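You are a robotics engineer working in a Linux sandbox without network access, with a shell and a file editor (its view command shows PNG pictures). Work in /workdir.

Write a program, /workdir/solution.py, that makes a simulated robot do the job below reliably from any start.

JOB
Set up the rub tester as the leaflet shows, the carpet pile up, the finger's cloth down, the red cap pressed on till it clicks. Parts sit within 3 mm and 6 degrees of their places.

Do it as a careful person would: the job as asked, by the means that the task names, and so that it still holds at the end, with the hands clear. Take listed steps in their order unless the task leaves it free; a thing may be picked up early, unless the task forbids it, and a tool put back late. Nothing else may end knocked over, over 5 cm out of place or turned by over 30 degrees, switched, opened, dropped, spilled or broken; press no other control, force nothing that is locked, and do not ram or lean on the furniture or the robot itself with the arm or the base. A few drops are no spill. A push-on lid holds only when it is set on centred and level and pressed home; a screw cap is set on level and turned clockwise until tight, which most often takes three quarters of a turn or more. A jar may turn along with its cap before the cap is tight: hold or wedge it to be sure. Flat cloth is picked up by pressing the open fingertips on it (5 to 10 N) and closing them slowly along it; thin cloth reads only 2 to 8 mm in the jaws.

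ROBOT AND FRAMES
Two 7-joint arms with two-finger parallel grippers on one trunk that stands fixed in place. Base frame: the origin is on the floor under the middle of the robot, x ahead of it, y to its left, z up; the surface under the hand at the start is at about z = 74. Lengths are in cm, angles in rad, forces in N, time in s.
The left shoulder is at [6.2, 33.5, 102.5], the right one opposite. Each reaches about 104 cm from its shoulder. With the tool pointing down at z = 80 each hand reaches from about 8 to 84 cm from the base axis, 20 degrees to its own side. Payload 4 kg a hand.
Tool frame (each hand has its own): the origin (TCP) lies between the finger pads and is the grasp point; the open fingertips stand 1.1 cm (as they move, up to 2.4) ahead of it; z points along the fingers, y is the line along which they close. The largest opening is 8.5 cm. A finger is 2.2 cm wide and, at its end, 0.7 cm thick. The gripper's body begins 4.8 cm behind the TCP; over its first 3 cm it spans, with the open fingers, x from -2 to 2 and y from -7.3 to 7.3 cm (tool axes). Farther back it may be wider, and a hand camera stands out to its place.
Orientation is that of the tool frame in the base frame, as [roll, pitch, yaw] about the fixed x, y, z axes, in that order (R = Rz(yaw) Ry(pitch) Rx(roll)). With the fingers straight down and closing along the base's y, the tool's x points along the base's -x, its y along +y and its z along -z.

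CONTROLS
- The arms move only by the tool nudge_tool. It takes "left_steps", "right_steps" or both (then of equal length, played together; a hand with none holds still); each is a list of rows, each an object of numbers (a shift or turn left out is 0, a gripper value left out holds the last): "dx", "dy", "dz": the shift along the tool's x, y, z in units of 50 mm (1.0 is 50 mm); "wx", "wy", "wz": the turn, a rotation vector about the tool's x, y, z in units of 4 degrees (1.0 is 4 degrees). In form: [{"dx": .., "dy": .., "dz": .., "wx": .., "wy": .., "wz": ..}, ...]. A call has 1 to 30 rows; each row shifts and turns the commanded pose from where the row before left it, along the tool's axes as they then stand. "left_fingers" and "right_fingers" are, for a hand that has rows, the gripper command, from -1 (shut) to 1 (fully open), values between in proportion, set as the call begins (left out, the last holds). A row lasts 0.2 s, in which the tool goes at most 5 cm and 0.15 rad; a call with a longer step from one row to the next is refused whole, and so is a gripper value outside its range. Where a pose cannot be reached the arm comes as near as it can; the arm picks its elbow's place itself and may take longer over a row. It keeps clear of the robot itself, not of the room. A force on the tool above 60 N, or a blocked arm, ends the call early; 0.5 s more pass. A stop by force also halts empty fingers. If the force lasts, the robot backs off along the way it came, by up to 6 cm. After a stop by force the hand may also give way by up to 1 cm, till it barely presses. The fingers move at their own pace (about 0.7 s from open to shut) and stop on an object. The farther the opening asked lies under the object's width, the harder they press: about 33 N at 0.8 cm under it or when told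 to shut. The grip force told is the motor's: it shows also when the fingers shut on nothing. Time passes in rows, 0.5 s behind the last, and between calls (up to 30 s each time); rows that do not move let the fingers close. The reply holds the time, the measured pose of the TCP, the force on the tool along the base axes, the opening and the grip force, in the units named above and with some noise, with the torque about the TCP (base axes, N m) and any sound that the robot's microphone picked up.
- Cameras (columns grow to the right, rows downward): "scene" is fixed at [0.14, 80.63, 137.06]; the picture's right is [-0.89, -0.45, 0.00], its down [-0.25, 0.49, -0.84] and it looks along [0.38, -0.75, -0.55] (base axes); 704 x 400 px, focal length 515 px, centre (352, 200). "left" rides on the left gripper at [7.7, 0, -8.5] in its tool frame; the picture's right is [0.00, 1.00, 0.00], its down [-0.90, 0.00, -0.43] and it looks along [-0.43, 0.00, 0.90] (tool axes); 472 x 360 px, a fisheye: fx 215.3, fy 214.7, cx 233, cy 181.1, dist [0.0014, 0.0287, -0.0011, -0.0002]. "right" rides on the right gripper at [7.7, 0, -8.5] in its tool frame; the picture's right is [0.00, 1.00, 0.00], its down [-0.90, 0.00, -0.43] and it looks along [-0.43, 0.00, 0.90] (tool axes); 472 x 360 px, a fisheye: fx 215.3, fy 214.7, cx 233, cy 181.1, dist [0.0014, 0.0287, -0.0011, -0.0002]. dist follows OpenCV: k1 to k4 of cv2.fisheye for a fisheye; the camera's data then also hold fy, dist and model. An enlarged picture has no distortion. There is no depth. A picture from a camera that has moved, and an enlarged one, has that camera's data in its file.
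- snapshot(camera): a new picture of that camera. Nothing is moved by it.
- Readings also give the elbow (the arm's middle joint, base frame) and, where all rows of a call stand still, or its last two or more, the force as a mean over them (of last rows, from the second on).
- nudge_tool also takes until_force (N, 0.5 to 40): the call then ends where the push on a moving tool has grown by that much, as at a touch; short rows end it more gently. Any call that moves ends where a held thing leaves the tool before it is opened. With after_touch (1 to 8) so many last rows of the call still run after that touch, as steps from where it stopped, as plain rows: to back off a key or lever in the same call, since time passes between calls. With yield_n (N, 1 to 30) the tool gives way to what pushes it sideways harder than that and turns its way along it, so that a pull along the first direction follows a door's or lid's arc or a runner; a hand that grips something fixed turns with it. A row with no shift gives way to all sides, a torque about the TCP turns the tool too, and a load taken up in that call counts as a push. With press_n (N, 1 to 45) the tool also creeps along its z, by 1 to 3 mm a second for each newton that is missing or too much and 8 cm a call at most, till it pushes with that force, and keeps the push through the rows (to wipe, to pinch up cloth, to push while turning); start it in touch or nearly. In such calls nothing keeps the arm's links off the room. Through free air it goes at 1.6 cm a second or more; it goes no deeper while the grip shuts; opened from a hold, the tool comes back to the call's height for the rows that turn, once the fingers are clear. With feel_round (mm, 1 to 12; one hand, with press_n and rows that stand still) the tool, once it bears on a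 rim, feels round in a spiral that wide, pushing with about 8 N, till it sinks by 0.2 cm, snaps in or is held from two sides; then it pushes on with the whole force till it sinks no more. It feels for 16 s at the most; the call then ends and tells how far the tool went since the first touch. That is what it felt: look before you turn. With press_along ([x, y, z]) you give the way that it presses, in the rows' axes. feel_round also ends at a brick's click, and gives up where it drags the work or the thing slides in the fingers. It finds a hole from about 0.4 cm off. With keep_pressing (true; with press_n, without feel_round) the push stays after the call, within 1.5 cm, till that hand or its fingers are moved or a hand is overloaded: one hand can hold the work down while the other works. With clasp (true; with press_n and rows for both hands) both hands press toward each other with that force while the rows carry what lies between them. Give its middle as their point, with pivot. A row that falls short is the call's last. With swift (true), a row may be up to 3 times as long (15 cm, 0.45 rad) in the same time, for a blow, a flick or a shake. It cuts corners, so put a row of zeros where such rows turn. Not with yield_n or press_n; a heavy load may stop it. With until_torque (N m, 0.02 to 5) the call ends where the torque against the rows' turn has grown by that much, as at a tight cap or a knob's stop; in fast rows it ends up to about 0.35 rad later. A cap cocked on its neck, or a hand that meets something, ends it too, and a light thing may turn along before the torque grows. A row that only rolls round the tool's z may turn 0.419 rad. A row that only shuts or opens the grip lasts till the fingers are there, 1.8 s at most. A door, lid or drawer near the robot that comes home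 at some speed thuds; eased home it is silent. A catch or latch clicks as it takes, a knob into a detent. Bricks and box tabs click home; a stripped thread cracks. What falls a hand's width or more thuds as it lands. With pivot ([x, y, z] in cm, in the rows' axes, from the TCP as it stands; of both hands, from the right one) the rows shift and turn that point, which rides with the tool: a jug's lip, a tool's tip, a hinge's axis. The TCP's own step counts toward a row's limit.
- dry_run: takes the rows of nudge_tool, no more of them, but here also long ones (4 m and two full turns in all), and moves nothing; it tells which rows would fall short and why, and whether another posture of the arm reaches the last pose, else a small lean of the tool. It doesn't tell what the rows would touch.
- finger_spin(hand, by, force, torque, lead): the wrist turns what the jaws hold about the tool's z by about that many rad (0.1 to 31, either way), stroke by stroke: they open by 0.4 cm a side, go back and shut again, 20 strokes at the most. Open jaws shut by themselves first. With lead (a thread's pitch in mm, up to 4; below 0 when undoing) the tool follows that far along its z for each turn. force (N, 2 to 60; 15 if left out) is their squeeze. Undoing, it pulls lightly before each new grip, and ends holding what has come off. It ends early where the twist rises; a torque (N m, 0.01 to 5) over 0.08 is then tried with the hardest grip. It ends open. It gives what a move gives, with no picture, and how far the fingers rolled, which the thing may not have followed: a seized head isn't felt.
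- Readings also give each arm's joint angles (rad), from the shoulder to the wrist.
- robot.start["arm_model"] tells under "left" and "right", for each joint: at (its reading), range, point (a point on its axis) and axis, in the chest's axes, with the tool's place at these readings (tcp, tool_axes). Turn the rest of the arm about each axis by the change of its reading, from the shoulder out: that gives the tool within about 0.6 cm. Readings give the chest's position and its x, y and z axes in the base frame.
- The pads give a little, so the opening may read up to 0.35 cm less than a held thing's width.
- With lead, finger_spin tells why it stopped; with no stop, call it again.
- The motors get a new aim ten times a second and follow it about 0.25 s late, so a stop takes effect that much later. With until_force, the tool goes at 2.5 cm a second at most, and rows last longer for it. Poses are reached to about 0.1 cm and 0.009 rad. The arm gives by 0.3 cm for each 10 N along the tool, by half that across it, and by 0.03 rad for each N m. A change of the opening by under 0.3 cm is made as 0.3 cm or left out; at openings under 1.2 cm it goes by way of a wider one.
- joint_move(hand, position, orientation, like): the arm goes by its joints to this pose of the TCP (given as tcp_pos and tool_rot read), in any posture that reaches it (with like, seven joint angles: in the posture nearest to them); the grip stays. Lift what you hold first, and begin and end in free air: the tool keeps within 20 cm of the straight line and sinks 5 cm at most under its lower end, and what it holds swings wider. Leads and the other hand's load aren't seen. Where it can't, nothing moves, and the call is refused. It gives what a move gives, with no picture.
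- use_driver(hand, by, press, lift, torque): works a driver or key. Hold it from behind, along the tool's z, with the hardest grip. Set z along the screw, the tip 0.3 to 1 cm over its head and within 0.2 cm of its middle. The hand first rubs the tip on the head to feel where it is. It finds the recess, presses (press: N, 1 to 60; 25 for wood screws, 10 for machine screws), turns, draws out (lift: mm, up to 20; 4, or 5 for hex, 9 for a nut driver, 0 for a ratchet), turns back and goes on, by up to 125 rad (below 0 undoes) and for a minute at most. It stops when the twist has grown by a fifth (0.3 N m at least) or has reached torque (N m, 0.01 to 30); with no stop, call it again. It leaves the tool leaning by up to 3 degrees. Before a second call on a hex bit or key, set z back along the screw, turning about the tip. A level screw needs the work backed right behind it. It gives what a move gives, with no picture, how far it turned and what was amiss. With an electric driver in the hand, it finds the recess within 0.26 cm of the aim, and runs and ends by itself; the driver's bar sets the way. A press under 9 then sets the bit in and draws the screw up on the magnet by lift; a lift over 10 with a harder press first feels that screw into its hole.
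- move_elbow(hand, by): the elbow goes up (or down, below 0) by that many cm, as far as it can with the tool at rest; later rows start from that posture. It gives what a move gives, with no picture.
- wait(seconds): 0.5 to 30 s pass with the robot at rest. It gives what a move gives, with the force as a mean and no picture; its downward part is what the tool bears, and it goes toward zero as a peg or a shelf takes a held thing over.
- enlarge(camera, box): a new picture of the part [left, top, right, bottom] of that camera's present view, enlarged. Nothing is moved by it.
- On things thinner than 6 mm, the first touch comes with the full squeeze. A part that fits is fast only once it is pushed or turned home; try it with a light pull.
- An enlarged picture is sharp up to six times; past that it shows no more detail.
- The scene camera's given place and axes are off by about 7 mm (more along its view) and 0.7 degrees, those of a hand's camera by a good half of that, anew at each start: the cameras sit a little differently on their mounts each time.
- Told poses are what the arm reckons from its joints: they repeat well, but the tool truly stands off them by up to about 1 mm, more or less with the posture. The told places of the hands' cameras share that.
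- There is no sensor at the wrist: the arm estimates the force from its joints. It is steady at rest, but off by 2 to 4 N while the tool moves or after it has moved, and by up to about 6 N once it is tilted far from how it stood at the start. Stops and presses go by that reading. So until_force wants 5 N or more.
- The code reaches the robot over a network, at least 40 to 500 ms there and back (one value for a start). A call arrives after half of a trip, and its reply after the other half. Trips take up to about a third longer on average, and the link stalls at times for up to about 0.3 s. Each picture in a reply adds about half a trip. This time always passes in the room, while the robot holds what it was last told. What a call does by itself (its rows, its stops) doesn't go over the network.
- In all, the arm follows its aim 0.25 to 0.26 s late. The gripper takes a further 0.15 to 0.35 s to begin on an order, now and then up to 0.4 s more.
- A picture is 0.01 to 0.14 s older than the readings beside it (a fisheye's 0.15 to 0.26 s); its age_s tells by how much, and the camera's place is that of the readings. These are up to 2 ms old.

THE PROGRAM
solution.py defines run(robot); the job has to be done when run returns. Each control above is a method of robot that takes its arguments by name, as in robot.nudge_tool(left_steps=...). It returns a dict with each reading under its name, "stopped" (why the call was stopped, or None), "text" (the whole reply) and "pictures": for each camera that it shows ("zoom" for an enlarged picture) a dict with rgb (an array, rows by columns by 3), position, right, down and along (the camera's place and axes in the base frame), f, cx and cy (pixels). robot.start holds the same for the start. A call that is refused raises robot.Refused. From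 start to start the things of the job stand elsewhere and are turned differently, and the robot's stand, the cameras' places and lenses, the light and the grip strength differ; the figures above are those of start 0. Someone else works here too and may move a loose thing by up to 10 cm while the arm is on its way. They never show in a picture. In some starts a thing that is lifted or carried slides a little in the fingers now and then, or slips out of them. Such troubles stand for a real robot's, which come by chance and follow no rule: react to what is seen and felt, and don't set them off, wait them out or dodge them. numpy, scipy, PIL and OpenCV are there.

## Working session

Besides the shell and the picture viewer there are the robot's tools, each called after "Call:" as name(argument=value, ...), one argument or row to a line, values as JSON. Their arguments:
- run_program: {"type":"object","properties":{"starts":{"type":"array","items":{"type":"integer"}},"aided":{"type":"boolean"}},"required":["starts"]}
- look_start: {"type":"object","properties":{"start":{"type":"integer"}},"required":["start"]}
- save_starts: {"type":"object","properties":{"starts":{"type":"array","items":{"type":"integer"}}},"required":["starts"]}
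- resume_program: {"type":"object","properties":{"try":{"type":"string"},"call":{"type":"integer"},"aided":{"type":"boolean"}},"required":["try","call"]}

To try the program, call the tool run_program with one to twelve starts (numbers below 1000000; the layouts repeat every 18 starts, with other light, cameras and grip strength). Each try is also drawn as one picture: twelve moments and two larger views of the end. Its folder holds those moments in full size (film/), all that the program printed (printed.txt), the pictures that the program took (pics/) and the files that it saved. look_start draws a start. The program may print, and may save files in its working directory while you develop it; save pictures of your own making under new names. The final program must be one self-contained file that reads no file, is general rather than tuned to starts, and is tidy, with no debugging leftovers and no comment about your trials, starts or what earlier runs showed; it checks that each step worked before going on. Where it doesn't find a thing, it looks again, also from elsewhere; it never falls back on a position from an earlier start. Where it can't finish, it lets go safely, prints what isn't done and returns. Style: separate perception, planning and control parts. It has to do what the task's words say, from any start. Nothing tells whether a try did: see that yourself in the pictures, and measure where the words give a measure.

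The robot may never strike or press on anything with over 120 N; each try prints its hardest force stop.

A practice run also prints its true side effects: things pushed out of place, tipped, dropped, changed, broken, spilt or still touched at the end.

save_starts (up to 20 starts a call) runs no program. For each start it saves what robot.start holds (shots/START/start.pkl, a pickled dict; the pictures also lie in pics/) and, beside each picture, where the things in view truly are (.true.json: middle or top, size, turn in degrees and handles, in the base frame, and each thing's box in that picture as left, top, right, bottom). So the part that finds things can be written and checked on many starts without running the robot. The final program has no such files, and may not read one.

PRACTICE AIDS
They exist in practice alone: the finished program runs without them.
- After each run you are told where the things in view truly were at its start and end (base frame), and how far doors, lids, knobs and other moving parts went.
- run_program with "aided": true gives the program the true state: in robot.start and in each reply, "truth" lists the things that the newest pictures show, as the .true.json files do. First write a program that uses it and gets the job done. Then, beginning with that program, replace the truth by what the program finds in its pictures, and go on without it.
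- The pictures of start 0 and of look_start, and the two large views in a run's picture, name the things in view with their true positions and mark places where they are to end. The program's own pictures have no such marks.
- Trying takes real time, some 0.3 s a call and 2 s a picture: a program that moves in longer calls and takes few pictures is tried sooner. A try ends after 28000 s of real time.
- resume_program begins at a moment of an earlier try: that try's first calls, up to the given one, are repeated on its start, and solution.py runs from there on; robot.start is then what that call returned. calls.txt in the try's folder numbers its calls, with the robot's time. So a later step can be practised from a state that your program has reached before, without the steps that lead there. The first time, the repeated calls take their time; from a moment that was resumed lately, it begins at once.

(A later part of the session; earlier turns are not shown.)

```bash
cd /workdir && sed -n 1,420p src/c_perception.py
```

```text
# ======================================================================================
# Perception
# ======================================================================================

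# Tests on log(red / green), log(blue / green) and log(green), each less the bench's own.
COLOURS = dict(
    teal=lambda red, blue, light: (red < -0.2) & (blue > 0) & (blue < 0.4),
    purple=lambda red, blue, light: (red > -0.05) & (blue > 0.3) & (light < -0.4),
    tan=lambda red, blue, light: (abs(red - 0.07) < 0.06) & (abs(blue + 0.15) < 0.09),
    grey=lambda red, blue, light: (abs(red) < 0.16) & (blue > 0.08) & (light > -0.7),
    black=lambda red, blue, light: (abs(red) < 0.2) & (abs(blue) < 0.3) & (light < -0.75),
    yellow=lambda red, blue, light: blue < -0.5,
    red=lambda red, blue, light: red > 0.45,
    blue=lambda red, blue, light: (red < -0.15) & (blue > 0.42))
FAR = 200.0


class Lens:
    """Maps points in a camera's frame to pixels."""

    def __init__(self, data):
        self.focal = np.array([data["f"], data.get("fy", data["f"])])
        self.centre = np.array([data["cx"], data["cy"]])
        self.fisheye = data["dist"] if data.get("model") == "fisheye" else None
        self.size = np.array(data["rgb"].shape[1::-1])

    def pixels(self, points):
        flat, depth = points[..., :2], points[..., 2:]
        if self.fisheye is None:
            return self.centre + self.focal * flat / np.maximum(depth, 1e-3)
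        reach = np.linalg.norm(flat, axis=-1, keepdims=True) + 1e-9
        angle = np.arctan2(reach, depth)
        bent = angle * np.polyval(np.r_[self.fisheye[::-1], 1], angle ** 2)
        return self.centre + self.focal * flat * bent / reach

    def rays(self, pixels):
        flat = (pixels - self.centre) / self.focal
        if self.fisheye is None:
            return unit(np.c_[flat, np.ones(len(flat))])
        angle = bent = np.linalg.norm(flat, axis=1, keepdims=True)
        for _ in range(3):
            angle = bent / np.polyval(np.r_[self.fisheye[::-1], 1], angle ** 2)
        return np.c_[unit(flat) * np.sin(angle), np.cos(angle)]

    def holds(self, pixels):
        inside = ((pixels > 4) & (pixels < self.size - 4)).all(axis=-1)
        if self.fisheye is not None:
            inside &= np.linalg.norm(pixels - self.centre, axis=-1) < 0.47 * self.size[0]
        return inside


class Camera:
    """A hand's camera: its wide lens, its mount on the tool, and how it sees the bench."""

    def __init__(self, data, tool):
        axes = np.stack([data["right"], data["down"], data["along"]], axis=1)
        self.mount = inverse(tool) @ pose(data["position"], Rotation.from_matrix(axes).as_rotvec())
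        self.lens = Lens(data)
        self.bench_tint = None

    def boxes(self, tool, points, longest=250):
        """The boxes of the wide view that have to be enlarged to show these points."""
        pixels = self.lens.pixels(apply(inverse(tool @ self.mount), points))
        pixels = pixels[self.lens.holds(pixels)]
        if not len(pixels):
            return []
        low, high = pixels.min(axis=0), pixels.max(axis=0) + 1
        sides = (high - low) / np.ceil((high - low) / longest)
        half = max(55, sides.max() / 2 + 8)
        middles = np.clip(grid(*map(span, low, high, sides)), half, self.lens.size - half)
        return [[int(edge) for edge in np.r_[m - half, m + half]] for m in middles.reshape(-1, 2)]


def sample(image, pixels):
    """The image's values at pixels."""
    flat = (pixels - 0.5).astype(np.float32).reshape(-1, 2)
    rows = np.pad(flat, ((0, 256 - len(flat) % 256), (0, 0))).reshape(-1, 256, 2)
    values = cv2.remap(image, rows, None, cv2.INTER_LINEAR, borderMode=cv2.BORDER_REPLICATE)
    values = values.reshape((-1,) + image.shape[2:])[:len(flat)]
    return values.reshape(pixels.shape[:-1] + image.shape[2:])


def blurred(image, sigma):
    return cv2.GaussianBlur(image.astype(np.float32), (0, 0), sigma)


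class Picture:
    """A picture from a hand's camera, with the tool's pose when it was taken."""

    def __init__(self, data, camera, tool, opening):
        self.camera, self.tool, self.lens = camera, tool, Lens(data)
        self.gripper = Body(gripper_shape(round(max(opening, 0), 1)), tool)
        self.rgb = data["rgb"]
        self.depths = {}

    @property
    def frame(self):
        return self.tool @ self.camera.mount

    @property
    def eye(self):
        return self.frame[:3, 3]

    def pixels(self, points):
        return self.lens.pixels(apply(inverse(self.frame), points))

    def shows(self, points, others=()):
        """Which points lie in the picture, behind neither the gripper nor other bodies."""
        seen = self.lens.holds(self.pixels(points))
        for body in (self.gripper, *others):
            seen[seen] = body.meets(self.eye, points[seen], margin=0.08) > 1
        return seen

    def scale_at(self, point):
        """Pixels to the cm at a point."""
        return self.lens.focal[0] / np.linalg.norm(point - self.eye)

    def depth_of(self, body):
        """For every fourth pixel, how far from the eye it meets a body."""
        if body not in self.depths:
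            pixels = grid(*(span(0, side, 4) for side in self.lens.size)).transpose(1, 0, 2)
            outline = self.pixels(body.skin)
            near = ((pixels > outline.min(0) - 8) & (pixels < outline.max(0) + 8)).all(axis=-1)
            ends = apply(self.frame, FAR * self.lens.rays(pixels[near]))
            self.depths[body] = np.full(near.shape, FAR, np.float32)
            self.depths[body][near] = FAR * np.minimum(1, body.meets(self.eye, ends, 0.08))
        return self.depths[body]

    @cached_property
    def tints(self):
        red, green, blue = np.log(blurred(self.rgb, 1.3) + 6).transpose(2, 0, 1)
        return np.dstack([red - green, blue - green, green])

    @cached_property
    def colours(self):
        """The tints less the bench's, whose brightness is taken from this picture."""
        colours = self.tints - self.camera.bench_tint
        bench = (np.abs(colours) < [0.04, 0.06, 0.6]).all(axis=-1)
        if bench.mean() > 0.1:
            colours[..., 2] -= np.median(colours[..., 2][bench])
        return colours

    def mask(self, colour):
        return COLOURS[colour](*self.colours.transpose(2, 0, 1))

    def coloured(self, colour, points):
        """Which points show in a colour."""
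        return COLOURS[colour](*sample(self.colours, self.pixels(points)).T)

    @cached_property
    def levels(self):
        """The picture with its grain, and the tufts of the carpet's pile, smoothed out."""
        levels = blurred(self.rgb, 0.8) + 15
        pile = (blurred(self.mask("purple"), 1.5) > 0.5)[..., None]
        even = blurred(levels * pile, 8) / (blurred(pile, 8)[..., None] + 1e-6)
        share = np.clip(2 * blurred(pile, 1.5) - 1, 0, 1)[..., None]
        return levels + share * (even - levels)

    @cached_property
    def edge_field(self):
        """Edges as vectors at twice the angle of their normal, of a length up to 1."""
        levels = blurred(self.levels, 0.8)
        mean = levels.mean(axis=2, keepdims=True)
        dx, dy = (cv2.Sobel(levels, -1, *order) / (8 * mean) for order in ((1, 0), (0, 1)))
        doubled = np.dstack([(dx * dx - dy * dy).sum(axis=2), (2 * dx * dy).sum(axis=2)])
        return doubled / (np.linalg.norm(doubled, axis=2, keepdims=True) + 0.04 ** 2)


def learn_bench_tint(pictures, points):
    tints = [sample(p.tints, p.pixels(points[p.shows(points)])) for p in pictures]
    pictures[0].camera.bench_tint = np.median(np.concatenate(tints), axis=0)


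# ---- fitting a shape's edges to pictures ----------------------------------------------

@dataclass
class Matches:
    """Edge samples of a shape, and the picture's edges that were found beside them."""
    picture: Picture
    points: np.ndarray
    normals: np.ndarray
    found: np.ndarray
    strength: np.ndarray

    def misses(self, mount, frame):
        """How many pixels each sample lies off its edge, with the shape at this pose."""
        points = apply(inverse(self.picture.tool @ mount) @ frame, self.points)
        return ((self.picture.lens.pixels(points) - self.found) * self.normals).sum(axis=1)


def match_edges(picture, mount, body, others, reach):
    """Looks across each visible edge of the body for the best step in colour."""
    eye = (picture.tool @ mount)[:3, 3]
    points, _, fronts = body.shape.outline(apply(inverse(body.frame), eye))
    keep = fronts == 1
    world = apply(body.frame, points[keep])
    keep[keep] = picture.shows(world, others) & (body.meets(eye, world, margin=-0.06) > 1)
    points, tangents = points[keep], body.shape.edges[keep, 1]
    seen_as = inverse(picture.tool @ mount) @ body.frame
    pixels = picture.lens.pixels(apply(seen_as, points))
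    along = unit(picture.lens.pixels(apply(seen_as, points + 0.02 * tangents)) - pixels)
    normals = along[:, ::-1] * [-1, 1]
    offsets = np.arange(-reach - 1, reach + 1.25, 0.5)
    spots = (pixels[:, None, None] + offsets[:, None, None] * normals[:, None, None]
             + np.linspace(-3, 3, 5)[:, None] * along[:, None, None])
    profile = sample(picture.levels, spots).mean(axis=2)
    step = np.linalg.norm(profile[:, 2:] - profile[:, :-2], axis=-1)
    before, middle, after, offsets = step[:, :-2], step[:, 1:-1], step[:, 2:], offsets[2:-2]
    peaks = np.where((middle >= before) & (middle > after), middle, 0)
    best = np.argmax(np.sqrt(peaks) * np.exp(-(offsets / reach) ** 2), axis=1)
    each = np.arange(len(best))
    before, middle, after, peak = (a[each, best] for a in (before, middle, after, peaks))
    fine = np.clip(0.25 * (after - before) / (2 * middle - before - after + 1e-9), -0.5, 0.5)
    found = pixels + (offsets[best] + fine)[:, None] * normals
    contrast = peak / profile[each, best + 2].mean(axis=1)
    return Matches(picture, points, normals, found, np.clip((contrast - 0.015) / 0.04, 0, 1))


def fit(shape, pictures, frames, spread, others=(), reach=8):
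    """Fits parameters so that the shape's edges fall on those in the pictures.

    frames(parameters) gives the camera's mount and the shape's pose. The parameters start
    at 0 and are expected within their spread. Returns the two frames, and the share of the
    visible edges that the pictures bear out.
    """
    spread = np.asarray(spread, float)
    values, identity = np.zeros(len(spread)), np.eye(len(spread))

    def misses(trial):
        both = frames(trial * spread)
        return np.concatenate([m.misses(*both) for m in matches])

    for window in np.round(np.r_[np.geomspace(reach, 4, 1 + reach // 3), 4, 4]):
        mount, frame = frames(values * spread)
        matches = [match_edges(p, mount, Body(shape, frame), others, window) for p in pictures]
        if sum(len(m.points) for m in matches) < 15:
            return mount, frame, 0.0
        strength, miss = np.concatenate([m.strength for m in matches]), misses(values)
        slopes = np.stack([(misses(values + 1e-3 * e) - miss) / 1e-3 if s else 0 * miss
                           for e, s in zip(identity, spread)], axis=1)
        change = np.zeros(len(values))
        for scale in window * np.array([1.0, 0.7, 0.5, 0.4, 0.35]):
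            weights = 0.3 * strength / (1 + ((miss + slopes @ change) / scale) ** 2) ** 2
            change = -np.linalg.solve((slopes.T * weights) @ slopes + identity,
                                      (slopes.T * weights) @ miss + values)
        values = values + change
    slack = np.concatenate([np.full(len(m.points), max(2, 0.07 * m.picture.scale_at(frame[:3, 3])))
                            for m in matches])
    return *frames(values * spread), float(np.mean(strength * (np.abs(misses(values)) < slack)))


def moved(shape, frame, change):
    """The frame, shifted and turned about the shape's centre by six numbers in its own axes."""
    return frame @ pose(shape.centre + change[..., :3], change[..., 3:]) @ pose(-shape.centre)


def refine(body, pictures, spread, others=(), reach=6):
    """The body at the nearby pose that fits the pictures best, and the support for it."""
    pictures = [p for p in pictures if p.lens.holds(p.pixels(body.skin)).any()]
    if not pictures:
        return body, 0.0
    mount = pictures[0].camera.mount
    _, frame, support = fit(body.shape, pictures,
                            lambda change: (mount, moved(body.shape, body.frame, change)),
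                            spread, others, reach)
    return Body(body.shape, frame), support


# ---- searching for a shape ------------------------------------------------------------

UPRIGHT, FREE = np.array([1, 1, 0, 0, 0, 1]), np.ones(6)


class View:
    """What a picture tells about one shape, less what known bodies explain."""

    def __init__(self, picture, shape, others):
        self.picture, self.shape = picture, shape
        size = tuple(picture.lens.size)
        known = [picture.gripper, *others]
        depth = np.min([picture.depth_of(body) for body in known], axis=0)
        self.depth = cv2.resize(depth, size, interpolation=cv2.INTER_NEAREST)
        masks = picture.mask(shape.colour), picture.mask("grey")
        if shape is CARPET.shape:
            masks[OWN][picture.mask("tan")] = True
        fresh = np.ones(size[::-1], np.uint8)
        for body in others:
            if body.shape.colour == shape.colour:
                masks[OWN][cv2.resize(picture.depth_of(body), size) < FAR - 1] = False
            points, _, fronts = body.shape.outline(apply(inverse(body.frame), picture.eye))
            keep = (fronts == 1) & self.sees(apply(body.frame, points), slack=0.6)[1]
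            ends = [apply(body.frame, points + 0.15 * side * body.shape.edges[:, 1]) for side in BOTH]
            strokes = picture.pixels(np.stack(ends, axis=1)[keep].reshape(-1, 3)).reshape(-1, 2, 2)
            cv2.polylines(fresh, strokes.astype(np.int32), False, 0, 3)
        self.edges = picture.edge_field * fresh[..., None]
        self.gaps = np.dstack([cv2.distanceTransform((~mask).astype(np.uint8), cv2.DIST_L2, 3)
                               for mask in masks])
        self.layers = {}

    def sees(self, points, slack=0.3):
        """The pixels of points, and whether nothing known hides them."""
        pixels = self.picture.pixels(points)
        far = np.linalg.norm(points - self.picture.eye, axis=-1)
        return pixels, self.picture.lens.holds(pixels) & (far < sample(self.depth, pixels) + slack)

    def score(self, frames, slack):
        """For each pose: how well edges and colour bear it out, and how much of it shows."""
        every = 1 + int(len(self.shape.radii) * min(slack, 0.6) / 60)
        turns, places = frames[:, :3, :3].transpose(0, 2, 1), frames[:, None, :3, 3]
        eyes = ((self.picture.eye - places) @ frames[:, :3, :3])[:, 0]
        points, outward, fronts = self.shape.outline(eyes, every)
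        shows = (fronts == 1) | ((fronts == 2) & (self.shape.radii[::every] < 0.1))
        which, edge = np.nonzero(shows)
        points, outward = (points @ turns + places)[shows], (outward @ turns)[shows]
        pixels, seen = self.sees(points)
        which, edge, points, outward, pixels = (a[seen] for a in (which, edge, points, outward, pixels))
        out = (self.picture.pixels(points + 0.05 * outward) - pixels) / 0.05
        scale = np.linalg.norm(out, axis=1)
        u, v = unit(out).T
        blur = max(1.0, round(0.6 * slack * np.median(scale))) if len(scale) else 1.0
        if blur not in self.layers:
            self.layers[blur] = blurred(self.edges, blur) * max(1.0, blur / 1.5)
        there = sample(self.layers[blur], pixels)
        edged = np.clip(there[:, 0] * (u * u - v * v) + there[:, 1] * 2 * u * v, -0.3, 1)
        paints, radii = self.shape.paints[::every][edge], self.shape.radii[::every][edge, None]
        mirrors = ((paints == STEEL) | (self.shape.colour == "grey")) & (radii[:, 0] > 0.1)
        inner, outer = (np.choose(paints, [*sample(self.gaps, pixels + by * out).T, 0])
                        for by in (-0.1 - 0.3 * radii * mirrors[:, None], 0.15 + slack))
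        tinted = np.exp(-inner / (slack * scale)) - 0.7 * (outer < 0.5) - 0.3
        tinted = np.where(mirrors, np.maximum(tinted, 0), tinted)
        outlined = fronts[which, edge] == 1
        gains = np.where(outlined, edged - 0.3 + tinted, 0.6 * edged - 0.1)
        sums = [np.bincount(which, weights, len(frames)) for weights in (gains, outlined)]
        return every * self.shape.step * np.array(sums)

    def facing(self, body):
        """The cosine between the body's upright axis and the way to the eye."""
        return unit(self.picture.eye - body.middle) @ body.frame[:3, 2]

    def shows_backing(self, carpet):
        """Votes for the carpet's backing being where this pose has its pile."""
        face = apply(carpet.frame, grid(within(6, 0.5), within(2, 0.5), [0.4]).reshape(-1, 3))
        face = face[self.sees(face)[1]]
        return self.facing(carpet) * (self.picture.coloured("tan", face).sum()
                                      - self.picture.coloured("purple", face).sum())

    def shows_bore(self, cap):
        """Votes for the cap's dark bore being where this pose has its top."""
        facing = self.facing(cap)
        end = (facing > 0) * cap.shape.size[2] * Z
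        pixels, seen = self.sees(apply(cap.frame, end + np.r_[0.2 * around(12), 0.85 * around(12)]))
        if abs(facing) < 0.3 or seen.mean() < 0.8:
            return 0
        centre, rim = np.median(sample(self.picture.rgb, pixels)[:, 0].reshape(2, -1), axis=1)
        return facing ** 3 * (0.7 - centre / max(rim, 1))


class Search:
    """Looks for a shape in some pictures, among other bodies that are known."""

    def __init__(self, shape, pictures, others, bench_z, held=False):
        self.shape, self.pictures, self.others, self.bench_z = shape, pictures, others, bench_z
        self.views = [View(picture, shape, others) for picture in pictures]
        self.ground = None if held else Relief(others, bench_z, margin=0.5)
        self.play = np.repeat([0.045, 0.005 * held], 3)
        levers = np.linalg.norm(shape.size * (1 - np.eye(3)), axis=1) / 2.5
        self.steps = np.r_[1, 1, 1, 1 / levers] * [1, 1, 1, 1, 1, not shape.round]

    def judge(self, frames, slack):
        """For each pose: its score, and the length of its outline that the pictures show."""
        skins = apply(frames, self.shape.skin[::5])
        sums = np.zeros((2, len(frames)))
        for view in self.views:
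            if view.picture.lens.holds(view.picture.pixels(skins[::7, ::3])).any():
                sums += view.score(frames, slack)
        sums[0] -= 20 * np.maximum(0, self.bench_z - skins[..., 2].min(axis=1) - slack)
        if self.ground:
            sums[0] -= 8 * np.maximum(0, self.ground.height_of(skins) - slack - 0.2)
        return sums

    def score(self, frames, slack):
        return self.judge(frames, slack)[0]

    def best(self, frames, slack, count):
        """The best of these poses, each unlike those before it."""
        scores = self.score(frames, slack)
        marks = apply(frames, self.shape.landmarks)
        chosen = []
        while len(chosen) < count and scores.max() > -np.inf:
            chosen.append(np.argmax(scores))
            scores[np.abs(marks - marks[chosen[-1]]).max(axis=(1, 2)) < 1.5 * slack] = -np.inf
        return frames[chosen]

    def climb(self, frames, freedom, slack, count, flips=()):
        """Improves poses by random steps that get ever finer, keeping ever fewer of them."""
        while slack > 0.12:
            turned = [moved(self.shape, frames, np.r_[0, 0, 0, np.pi * axis]) for axis in flips]
            frames = self.best(np.concatenate([frames, *turned]), slack, count)
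            tries = int(np.clip(15 * freedom.sum() ** 2 / len(frames), 12, 5 * freedom.sum()))
            for _ in range(3):
                changes = RANDOM.normal(size=(len(frames), tries, 6)) * self.steps * freedom
                changes *= slack * np.linspace(0, 1, tries)[:, None]
                trials = moved(self.shape, frames[:, None], changes)
                scores = self.score(trials.reshape(-1, 4, 4), slack).reshape(len(frames), -1)
                frames = trials[np.arange(len(frames)), scores.argmax(axis=1)]
            slack, count = 0.7 * slack, max(3, count // 2)
        return frames

    def sighting(self, frame, freedom):
        """The pose fitted to the edges near this one."""
        spread = np.clip(0.15 * self.steps * freedom, self.play, np.repeat([0.15, 0.05], 3))
        body, support = refine(Body(self.shape, frame), self.pictures, spread, self.others)
        test = {CARPET.shape: View.shows_backing, CAP.shape: View.shows_bore}.get(self.shape)
        if test and sum(test(view, body) for view in self.views) > 0:
            body = Body(self.shape, moved(self.shape, body.frame, np.r_[0, 0, 0, np.pi * X]))
        return Sighting(body, support, *self.judge(body.frame[None], 0.12)[:, 0])

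    def patches(self, room, front):
        """Clumps of the points in a room that have the shape's colour from all sides.
```

```bash
cd /workdir && sed -n 420,700p src/c_perception.py
```

```text
        """Clumps of the points in a room that have the shape's colour from all sides.

        What is seen against the floor, before the bench's front at this x, doesn't count.
        """
        votes = np.zeros(len(room))
        for view in self.views:
            pixels, seen = view.sees(room)
            ways = room - view.picture.eye
            seen &= room[:, 0] + ways[:, 0] * (self.bench_z - room[:, 2]) / ways[:, 2] > front
            votes += seen * np.where(sample(view.gaps, pixels)[:, OWN] < 2, 1, -1.5)
        points = room[votes > 0][np.argsort(-votes[votes > 0])]
        radius, patches = 0.6 * np.linalg.norm(self.shape.size), []
        while len(points) and len(patches) < 40:
            near = np.linalg.norm(points - points[0], axis=1) < radius
            near |= np.linalg.norm(points - points[near].mean(axis=0), axis=1) < radius
            patches.append(points[near])
            points = points[~near]
        return patches

    def guesses(self, patch, freedom, count):
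        """Random poses, each with the shape's length along two points of a patch."""
        a, b, c = (patch[RANDOM.integers(len(patch), size=count)] for _ in range(3))
        places = (a + b + c + patch.mean(axis=0)) / 4
        ways = unit(b - a + RANDOM.normal(0, 0.2, a.shape))
        angles = np.c_[RANDOM.uniform(-np.pi, np.pi, count), -np.arcsin(ways[:, 2]),
                       np.arctan2(ways[:, 1], ways[:, 0])]
        angles[::2, :2] = np.round(angles[::2, :2] / (np.pi / 2)) * np.pi / 2
        lying = np.pi / 2 * Y * self.shape.round
        if freedom is UPRIGHT:
            angles[:, :2], lying, places[:, 2] = 0, 0 * Y, self.bench_z + self.shape.centre[2]
        frames = pose(places, Rotation.from_euler("xyz", angles).as_rotvec())
        return frames @ pose(turn=lying) @ pose(-self.shape.centre)

    def find(self, room, front, freedom):
        """The best sighting anywhere in a room, or None."""
        flips = [Z] if freedom is UPRIGHT else [X, Y, Z]
        groups = [self.guesses(patch, freedom, 300) for patch in self.patches(room, front)]
        if not groups:
            return None
        groups.sort(key=lambda frames: -self.score(frames, 0.6).max())
        frames = [self.climb(frames, freedom, 0.8, 12, flips) for frames in groups[:6]]
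        frames = self.best(np.concatenate(frames), 0.15, 3)
        if freedom is FREE:
            bulk = self.shape.centre + RANDOM.uniform(-0.5, 0.5, (99, 3)) * self.shape.size
            others = self.guesses(apply(frames[0], bulk), freedom, 2000)
            frames = [*frames, *self.climb(others, freedom, 0.6, 70, flips)]
        return max((self.sighting(frame, freedom) for frame in frames), key=lambda s: s.score)

    def follow(self, body, freedom, slack):
        """The best sighting near where a body is expected, which holds unless it is beaten."""
        changes = RANDOM.normal(size=(200, 6)) * self.steps * freedom * slack
        frames = self.climb(moved(self.shape, body.frame, changes), freedom, slack / 2, 8)
        expected, seen = self.sighting(body.frame, freedom), self.sighting(frames[0], freedom)
        note("   follow", f"{expected.support:.2f} {expected.score:.0f}/{expected.shown:.0f} or {seen.support:.2f} {seen.score:.0f}/{seen.shown:.0f}", seen.body.offset(expected.body))
        return seen if seen.quality > expected.quality + 0.05 else expected


@dataclass
class Sighting:
    body: Body
    support: float  # the share of its visible edges that the pictures bear out
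    score: float    # the length of edge that speaks for it, less that against it
    shown: float    # the length of its outline that was in view

    @property
    def quality(self):
        """Up to 1 where edges and colour agree with it; 0 where too little was in view."""
        return (self.support + min(1, self.score / self.shown)) / 2 if self.shown > 3 else 0.0


# ---- how a camera sits on its hand ----------------------------------------------------

def find_tester(pictures, bench_z):
    """The tester and a first correction of the mount, from views of the whole bench; or None."""
    learn_bench_tint(pictures, grid(span(36, 48, 1), span(-10, 40, 1), [bench_z]).reshape(-1, 3))
    room = grid(span(40, 80, 1), span(-15, 50, 1), bench_z + np.array([1.5, BED_Z]))
    sighting = Search(TESTER, pictures, [], bench_z).find(room.reshape(-1, 3), 40, UPRIGHT)
    if sighting is None:
        return None
    mount = pictures[0].camera.mount
    tester, support = fit_mount(sighting.body.on_level(bench_z), pictures, reach=24)
    note("tester", sighting.support, support, tester.frame[:3, 3])
    if support > 0.7:
        return tester
    pictures[0].camera.mount = mount
    return None


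def fit_mount(tester, pictures, reach):
    """Corrects the camera's mount, and the tester's pose, from views of the tester."""
    camera = pictures[0].camera
    mount = camera.mount

    def frames(values):
        return mount @ pose(values[:3], values[3:6]), moved(TESTER, tester.frame, values[6:])

    spread = [0.3] * 3 + [0.006] * 3 + [1, 1, 0, 0, 0, 0.03]
    camera.mount, frame, support = fit(TESTER, pictures, frames, spread, reach=reach)
    return Body(TESTER, frame), support


def shift_mount(camera, tool, tester, by):
    """Shifts the camera, as held at this pose of the tool, along with the tester it saw."""
    camera.mount = inverse(tool) @ shifted(tool @ camera.mount, by)
    return tester.shifted(by)


# ---- where everything is --------------------------------------------------------------

class Scene:
    """Where the tester stands, where each part was last seen, and which are fitted."""

    def __init__(self, tester):
        self.bodies = {"tester": tester}
        self.fitted = set()

    @property
    def origin(self):
        return self.bodies["tester"].frame

    @property
    def bench_z(self):
        return self.origin[2, 3]

    @property
    def loose(self):
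        return [part for part in PARTS if part.name in self.bodies and part not in self.fitted]

    def others(self, name):
        return [body for other, body in self.bodies.items() if other != name]

    def seat_of(self, part):
        """The part as it is to sit on its carrier, given the play in the pins."""
        seat = self.origin @ pose((part.seat[0], 0, part.seat[1]))
        if part.carrier not in (fitted.name for fitted in self.fitted):
            return Body(part.shape, seat)
        carrier = self.bodies[part.carrier].frame
        if part is ARM:
            pin = apply(carrier, CRANK_PIN * X)
            way = apply(self.origin, POST_X * X) - pin
            seat = pose((*pin[:2], seat[2, 3]), np.arctan2(way[1], way[0]) * Z)
            return Body(part.shape, seat @ pose(-SMALL_HOLE * X))
        spot = {CAP: SMALL_HOLE * X, FINGER: BIG_HOLE * X, WEIGHT: 7.0 * Z}[part]
        seat[:2, 3] = apply(carrier, spot)[:2]
        return Body(part.shape, seat)

    def is_in_place(self, part):
        """Whether the part was last seen where the leaflet has it."""
        seat = self.seat_of(part)
        return part.name in self.bodies and any(
            Body(part.shape, frame).offset(seat) < 0.35
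            for frame in likenesses(part, self.bodies[part.name].frame))

    def stands(self, body):
        """Whether a body stands upright on the bench."""
        return tilt_of(body.frame) < 0.03 and abs(body.bottom - self.bench_z) < 0.3

    def search(self, part, pictures, held=False):
        return Search(part.shape, pictures, self.others(part.name), self.bench_z, held)

    def keep(self, part, body):
        """Notes where a part is; one that is nearly on the bench is on it."""
        if body.bottom < self.bench_z + 0.3:
            body = body.on_level(self.bench_z)
        frames = likenesses(part, body.frame)[::part.likes]
        self.bodies[part.name] = Body(part.shape, frames[frames[:, 2, 2].argmax()])

    def locate(self, part, pictures, near=None, thorough=True):
        """Searches the whole bench for a part, or the room near a point; tells if it is found."""
        search, front = self.search(part, pictures), apply(self.origin, FRONT_Y * Y)[0]
        if near is None:
            room = apply(self.origin, grid(span(-28, 49, 0.5), span(FRONT_Y, 12, 0.5),
                                           span(0, 12, 0.6)).reshape(-1, 3))
        else:
            room = near + grid(*[within(part.shape.size.max() / 2 + 2, 0.4)] * 3).reshape(-1, 3)
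        heights = (room[:, 2] - self.bench_z) / part.shape.size[2]
        sightings = [search.find(room[(heights > 0) & (heights < 1)], front, UPRIGHT)]
        if thorough or not sightings[0] or sightings[0].quality < 0.6:
            sightings += [search.sighting(self.seat_of(part).frame, UPRIGHT),
                          search.find(room[heights > 0], front, FREE)]
        note("locate", part.name, *[s and f"{s.support:.2f} {s.score:.0f}/{s.shown:.0f}" for s in sightings])
        sightings = [s for s in sightings if s and s.quality > (0.4 if near is None else 0.5)]
        if sightings:
            merits = np.array([s.score * s.support for s in sightings])
            self.keep(part, sightings[np.argmax(merits >= merits.max() - 0.07 * abs(merits.max()))].body)
            note("   at", apply(inverse(self.origin), self.bodies[part.name].middle), (inverse(self.origin) @ self.bodies[part.name].frame)[:3, 2])
        return bool(sightings)

    def is_gone(self, part, pictures):
        """Whether the pictures show the part's last place, but neither its colour nor its edges."""
        body, others = self.bodies[part.name], self.others(part.name)
        points = body.cover[len(body.skin):] + 0.1 * Z
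        coloured = np.concatenate([p.coloured(part.shape.colour, points[p.shows(points, others)])
                                   for p in pictures])
        _GONE.append(f"{part.name[:3]} {coloured.sum()}/{len(coloured)}/{len(points)} {refine(body, pictures, np.repeat([0.1, 0.0], 3), others)[1]:.2f}")
        return (len(coloured) > 0.25 * len(points) and coloured.mean() < 0.4
                and refine(body, pictures, np.repeat([0.1, 0.0], 3), others)[1] < 0.5)

    def review(self, pictures, thorough):
        """Brings all parts up to date from views of the whole bench; returns those found anew."""
        order = sorted(PARTS, key=lambda part: (part.name in self.bodies,
                                                part.shape.colour in ("grey", "black")))
        found = []
        for part in order:
            if part.name in self.bodies and not self.is_gone(part, pictures):
                continue
            if self.locate(part, pictures, thorough=thorough):
                found.append(part)
                if not self.is_in_place(part):
                    self.fitted.discard(part)
            elif part not in self.fitted:
                self.bodies.pop(part.name, None)
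        return found

    def follow(self, part, pictures):
        """Measures a loose part anew; tells whether it is about where it was."""
        body = self.bodies[part.name]
        freedom, slack, least = (UPRIGHT, 1.0, 0.65) if self.stands(body) else (FREE, 0.3, 0.5)
        sighting = self.search(part, pictures).follow(body, freedom, slack)
        note("follow", part.name, sighting.support, f"{sighting.score:.0f}/{sighting.shown:.0f}", sighting.body.offset(body))
        if sighting.quality > least:
            self.keep(part, sighting.body)
        return sighting.quality > least

    def follow_held(self, part, grip, pictures):
        """Measures a part that may have slid or turned between the jaws; tells if it is there."""
        freedom, body = np.r_[1 - grip.axis, grip.axis], self.bodies[part.name]
        sighting = self.search(part, pictures, held=True).follow(body, freedom, 1.0)
        change = inverse(body.frame) @ sighting.body.frame
        note("held", part.name, sighting.support, f"{sighting.score:.0f}/{sighting.shown:.0f}", apply(change, part.shape.centre) - part.shape.centre, turn_of(change))
        if sighting.quality > 0.55:
            self.bodies[part.name] = sighting.body
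        return sighting.quality > 0.55

    def measure(self, name, pictures, spread):
        """Refines the pose of the tester, with all that is on it, or of a fitted part."""
        before = self.bodies[name]
        after, support = refine(before, pictures, spread, self.others(name), reach=5)
        local = inverse(self.origin) @ after.frame
        note("  measure", name, support, local[:3, 3], turn_of(local))
        if support > 0.5:
            riders = [part.name for part in self.fitted] if name == "tester" else []
            for each in [name, *riders]:
                body = self.bodies[each]
                self.bodies[each] = Body(body.shape, after.frame @ inverse(before.frame) @ body.frame)
        return support > 0.5

    def align(self, pictures, part=None):
        """Measures the tester and a part on it in the same pictures; tells if both show."""
        seen = self.measure("tester", pictures, (0.1, 0.1, 0.03, 0, 0, 0.003))
        return self.measure(part, pictures, (0.1, 0.1, 0.005, 0, 0, 0.03)) if part else seen
```

```bash
cd /workdir && cat src/d_planning.py
```

```text
# ======================================================================================
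# Planning
# ======================================================================================

DOWN = pose(turn=np.pi * Y)
FULL_OPENING = 8.5
MOST_LEAN, MOST_SLANT = 1.1, 0.75


def hovering(place, yaw):
    """The tool pointing down at a place; at a yaw of 0 its camera is toward the robot."""
    return pose(place, yaw * Z) @ DOWN


def backward(tool):
    """The steepest way up that keeps what is between the jaws between them."""
    return unit(Z - tool[2, 1] * tool[:3, 1])


def hand_points(opening):
    return np.r_[gripper_shape(round(opening, 1)).skin[::2], WRIST.skin]


class Reach:
    """What an arm can reach, and the ways by which it gets there."""

    def __init__(self, shoulder):
        self.shoulder = shoulder

    def bearing(self, tools):
        return np.arctan2(tools[..., 1, 3] - self.shoulder[1], tools[..., 0, 3] - self.shoulder[0])

    def winding(self, tools):
        """The tool's yaw against the arm's bearing, which the last joint has to make up."""
        up = tools @ DOWN
        yaw = np.arctan2(up[..., 1, 0] - up[..., 0, 1], up[..., 0, 0] + up[..., 1, 1])
        return (yaw - self.bearing(tools) - 0.2) % (2 * np.pi)

    def allows(self, tools):
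        """Whether the wrist, the bend in it, and the last joint are within their ranges."""
        way = tools[..., :3, 3] - 31 * tools[..., :3, 2] - self.shoulder
        far, winding = np.linalg.norm(way, axis=-1), self.winding(tools)
        droop = np.arccos(np.clip((far ** 2 + 31.4 ** 2 - 42.1 ** 2) / (2 * 31.4 * far), -1, 1))
        slope = (np.arcsin(way[..., 2] / far) - droop)[..., None]
        forearm = np.cos(slope) * unit(way * [1, 1, 0]) + np.sin(slope) * Z
        bend = np.arccos(np.clip((forearm * tools[..., :3, 2]).sum(axis=-1), -1, 1))
        return (25 < far) & (far < 72) & (bend < 1.95) & (0.55 < winding) & (winding < 5.7)

    def strain(self, tools):
        """The cost of leaning the tool; infinite where it leans too far or is out of reach."""
        lean = np.arccos(np.clip(-tools[..., 2, 2], -1, 1))
        slant = np.arcsin(np.clip(np.abs(tools[..., 2, 1]), 0, 1))
        possible = (lean < MOST_LEAN) & (slant < MOST_SLANT) & self.allows(tools)
        return np.where(possible, 3 * lean ** 2 + lean + 2 * slant, np.inf)

    def line(self, start, goal, step, turn=0.13):
        """Poses along a straight line, turning the way that the wrist's range allows."""
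        spin = (self.winding(goal) + self.bearing(goal)
                - self.winding(start) - self.bearing(start))
        lean = turn_of(inverse(start) @ pose(turn=-spin * Z) @ goal)
        way = goal[:3, 3] - start[:3, 3]
        count = int(1 + max(np.linalg.norm(way) / step, (abs(spin) + np.linalg.norm(lean)) / turn))
        shares = np.arange(1, count + 1)[:, None] / count
        poses = pose(turn=shares * spin * Z) @ start @ pose(turn=shares * lean)
        poses[:, :3, 3] = start[:3, 3] + shares * way
        return list(poses)


@dataclass
class Transfer:
    """A way to take a part, and where to set it."""
    part: Part
    grip: Grip
    start: np.ndarray   # the part's pose
    target: np.ndarray  # the pose it is to have
    grasp: np.ndarray   # the tool's pose in the part's frame
    opening: float      # with which the jaws come down
    seats: bool         # whether the target is the part's seat

    @property
    def stops(self):
        take, put = self.start @ self.grasp, self.target @ self.grasp
        return [shifted(take, 8 * Z), take, shifted(take, 8 * Z), shifted(put, 6 * Z), put]


@dataclass
class Drag:
    """A way to draw a part out of a tight spot with the shut fingertips."""
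    part: Part
    touch: np.ndarray   # the tool's pose on the part
    way: np.ndarray

    @property
    def stops(self):
        return [shifted(self.touch, 8 * Z), self.touch, shifted(self.touch, self.way)]


def grasp_at(part, grip, axes, point, frames):
    """The tool's pose at a point, drawn back from whatever the part rests on in these poses.

    Returns the pose and how far it was drawn back; infinity where the pads lose the point.
    """
    tip = fingertip(grip.width)
    grasp = first = pose(point) @ axes @ pose((0.5 - tip) * Z)
    jaws = grid(1.1 * BOTH, (grip.width / 2 + 0.8) * BOTH, [tip]).reshape(-1, 3)
    for up in (frame[2, :3] for frame in frames):
        lack = (part.shape.skin @ up).min() + 0.17 - (apply(grasp, jaws) @ up).min()
        way = up - (up @ grip.axis) * grip.axis
        grasp = shifted(grasp, max(0, lack) * way / (way @ up))
    across, _, ahead = apply(inverse(grasp), point)
    holds = abs(across) < 1.3 and ahead < tip + (-0.1 if part.shape.round else 0.15)
    return grasp, np.linalg.norm(grasp[:3, 3] - first[:3, 3]) if holds else np.inf


class Planner:
    """Plans for one part, or for the empty hand, in the scene as it is now known."""

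    def __init__(self, scene, reach, part=None):
        self.scene, self.reach, self.part = scene, reach, part
        self.obstacles = scene.others(part and part.name) + [Body(SURROUNDINGS, scene.origin)]
        self.gaps = {}

    @property
    def body(self):
        return self.scene.bodies[self.part.name]

    def passage(self, start, goal, points, floor, margin):
        """A way from over one pose to over another, like a string drawn taut over all between."""
        path = np.array([start, *self.reach.line(start, goal, 2.0)])
        relief = Relief(self.obstacles, floor, margin=2.5)
        needs = path[:, 2, 3] + margin - relief.height_of(apply(path, points))
        needs[[0, -1]] = np.maximum(needs[[0, -1]], path[[0, -1], 2, 3])
        index = np.arange(len(path))
        chords = [np.interp(index, (i, k), (needs[i], needs[k]), left=0, right=0)
                  for i, k in itertools.combinations(index, 2)]
        return list(map(at_height, path, np.max(chords, axis=0)))

    def clearance(self, tool, opening):
        """The least gap between the hand and the obstacles, as it comes down to a pose."""
        key = tool.round(2).tobytes(), opening
        if key not in self.gaps:
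            gripper = Body(gripper_shape(round(opening, 1)), tool)
            wrist = Body(WRIST, tool).shifted(-0.5 * Z)
            bodies = gripper, gripper.shifted(3 * backward(tool)), wrist
            sunk = min(gripper.bottom, wrist.bottom) < self.scene.bench_z + 0.1
            self.gaps[key] = 0.0 if sunk else min(body.gap(self.obstacles) for body in bodies)
        return self.gaps[key]

    def can_put(self, grip, tool):
        return self.reach.strain(tool) < np.inf and self.clearance(tool, grip.width + 0.8) > 0.05

    def opening_for(self, grip, tool):
        """The best opening with which to come down on the part, and its cost."""
        options = [(np.inf, None)]
        for spare, cost in ((2.2, 0.0), (0.9, 0.5)):
            opening = min(grip.width + spare, FULL_OPENING)
            if (gap := self.clearance(tool, opening)) > 0.15:
                options.append((cost + 3 * max(0, 0.9 - gap), opening))
        cost, opening = min(options, key=lambda option: option[0])
        closing = Body(gripper_shape(round(grip.width + 0.6, 1)), tool)
        if opening and closing.gap([self.body]) > 0.1 and closing.gap(self.obstacles) > 0.05:
            return opening, cost
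        return None, np.inf

    def options(self, grips, targets, seats):
        """All pairs of a take and a put that the arm can turn to, each after its cost."""
        starts = likenesses(self.part, self.body.frame)
        frames, costs = (np.array(each) for each in zip(*targets))
        pitches = pose(turn=np.radians(np.arange(0, 360, 15))[:, None] * Y)
        for grip in grips:
            across = pose(turn=np.pi / 2 * np.cross(Y, grip.axis))
            turns = np.concatenate([across @ pose(turn=side * Z) @ pitches for side in (0, np.pi)])
            for point in grip.points:
                takes, puts = (ends[:, None] @ pose(point) @ turns for ends in (starts, frames))
                windings = self.reach.winding(takes)[:, None], self.reach.winding(puts)
                cost = (self.reach.strain(takes)[:, None] + self.reach.strain(puts)
                        + 0.05 * np.abs(windings[0] - windings[1]) - 0.03 * windings[1]
                        + costs[:, None] + 0.4 * np.linalg.norm(point - self.part.shape.centre))
                if seats:
                    cost[:, puts[..., 2, 2] > -0.95] = np.inf
                for i, j, k in np.argwhere(cost < np.inf):
                    yield cost[i, j, k], (grip, turns[k], point, (starts[i], frames[j]))

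    def transfers(self, grips, targets, seats, whim):
        """Yields the transfers to these targets that touch nothing, the cheapest first."""
        numbers = itertools.count()
        queue = [(cost + whim * RANDOM.random(), next(numbers), option)
                 for cost, option in (self.options(grips, targets, seats) if targets else ())]
        heapq.heapify(queue)
        while queue:
            cost, _, option = heapq.heappop(queue)
            if isinstance(option, Transfer):
                yield option
                continue
            grip, *_, (start, target) = option
            grasp, drawn = grasp_at(self.part, *option)
            if drawn == np.inf or not self.reach.allows(start @ grasp):
                continue
            opening, tightness = self.opening_for(grip, start @ grasp)
            if opening and self.can_put(grip, target @ grasp):
                heapq.heappush(queue, (cost + drawn + tightness, next(numbers), Transfer(
                    self.part, grip, start, target, grasp, opening, seats)))

    def room_around(self, points):
        """How much bare bench there is around each set of points, short of its front edge."""
        relief = Relief(self.obstacles, self.scene.bench_z, margin=0)
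        to_edge = (points - self.scene.origin[:3, 3]) @ self.scene.origin[:3, 1] - FRONT_Y
        return np.minimum(relief.room[relief.cells(points)], to_edge).min(axis=-1)

    def rests(self, turns, quarters):
        """Poses on clear bench, with their costs, for turns from upright and quarter yaws."""
        scene, shape, rests = self.scene, self.part.shape, []
        spots = grid(within(26, 2) + 14, within(8, 2) - 17, [0]).reshape(-1, 3)
        costs = 0.03 * np.linalg.norm(spots - [12, -14, 0], axis=1)
        costs += 0.02 * np.linalg.norm(apply(scene.origin, spots) - self.body.middle, axis=1)
        for turn, quarter in itertools.product(turns, quarters):
            places = scene.origin @ pose(spots, quarter * np.pi / 2 * Z)
            turned = pose(turn=turn) @ pose(-shape.centre)
            outline = np.r_[shape.skin[::7] - shape.centre, apply(turned, shape.skin[::7])]
            room = self.room_around(apply(places, outline))
            totals = costs + 0.6 * np.maximum(0, 6 - room) + np.linalg.norm(turn)
            for index in np.argsort(totals)[[0, 3, 9]]:
                if room[index] > 2:
                    body = Body(shape, places[index] @ turned).on_level(scene.bench_z)
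                    rests.append((body.frame, totals[index]))
        return rests

    def drags(self, whim):
        """Yields ways to drag the part toward bare bench without running it into anything."""
        body, ways = self.body, 6 * around(16)
        least = min(0, body.gap(self.obstacles)) - 0.15
        rooms = self.room_around(body.skin[::7, None] + ways[:, None, None]).clip(max=4).mean(axis=1)
        rooms += whim * RANDOM.random(len(ways)) - 0.05 * ways @ self.scene.origin[:3, 1]
        top = Relief([body], self.scene.bench_z, margin=0)
        spots = apply(body.frame, body.shape.centre + body.shape.size * np.c_[
            RANDOM.uniform(-0.35, 0.35, 40), RANDOM.uniform(-0.4, 0.4, (40, 2))])
        spots[:, 2] = top.tops[top.cells(spots)]
        spots = sorted(spots[spots[:, 2] > self.scene.bench_z + 0.5],
                       key=lambda spot: np.linalg.norm((spot - body.middle)[:2]))
        for way in ways[np.argsort(-rooms)[:6]]:
            if min(body.shifted(share * way).gap(self.obstacles) for share in (0.2, 0.5, 1)) < least:
                continue
            for spot, yaw in itertools.product(spots, (-np.pi / 2, np.pi / 2, np.pi)):
                touch = hovering(spot + fingertip(0) * Z, yaw)
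                if (Body(gripper_shape(0), touch).shifted(0.8 * Z).gap([body]) > 0.1 and all(
                        self.reach.allows(tool) and self.clearance(tool, 0) > 0.2
                        for tool in (shifted(touch, share * way) for share in (0, 0.5, 1)))):
                    yield Drag(self.part, touch, way)
                    break

    def moves(self, seats, whim):
        """Yields ways to bring the part on: to its seat, upright, onto a side, or just out.

        The whim is how much chance may add to a cost, so that a failed way isn't repeated.
        """
        part = self.part
        if seats:
            seat = [(self.scene.seat_of(part).frame, 0.0)]
            yield from itertools.islice(self.transfers(part.grips[:1], seat, True, whim), 8)
        for turns, quarters in (((0 * Z, *part.topples), range(4)), (part.sides, range(4))):
            rests = self.rests(turns, quarters)
            yield from itertools.islice(self.transfers(part.grips, rests, False, whim), 12)
        yield from self.drags(whim)

    def way_out(self):
        """The shortest shift after which nothing is over the part."""
        for way in np.concatenate([[0 * X]] + [far * around(12) for far in (2, 4, 7)]):
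            steps = [share * way + 0.4 * Z for share in (0.3, 0.6, 1)]
            steps += [way + up * Z for up in (1, 2, 3, 4)]
            if all(self.body.shifted(step).gap(self.obstacles) > -0.2 for step in steps):
                return way
        return 0 * X

    def blocker(self):
        """The topmost other part that lies on this one or over its seat, or None."""
        scene, part, blockers = self.scene, self.part, []
        for other in PARTS:
            if other in scene.fitted and PARTS.index(other) < PARTS.index(part):
                continue
            if other is not part and other.name in scene.bodies:
                body = scene.bodies[other.name]
                relief = Relief([body], scene.bench_z - 1, margin=0)
                if any(body.middle[2] > below.middle[2] and relief.height_of(below.cover) < -0.3
                       for below in (self.body, scene.seat_of(part))):
                    blockers.append(other)
        return max(blockers, key=lambda other: scene.bodies[other.name].middle[2], default=None)
```

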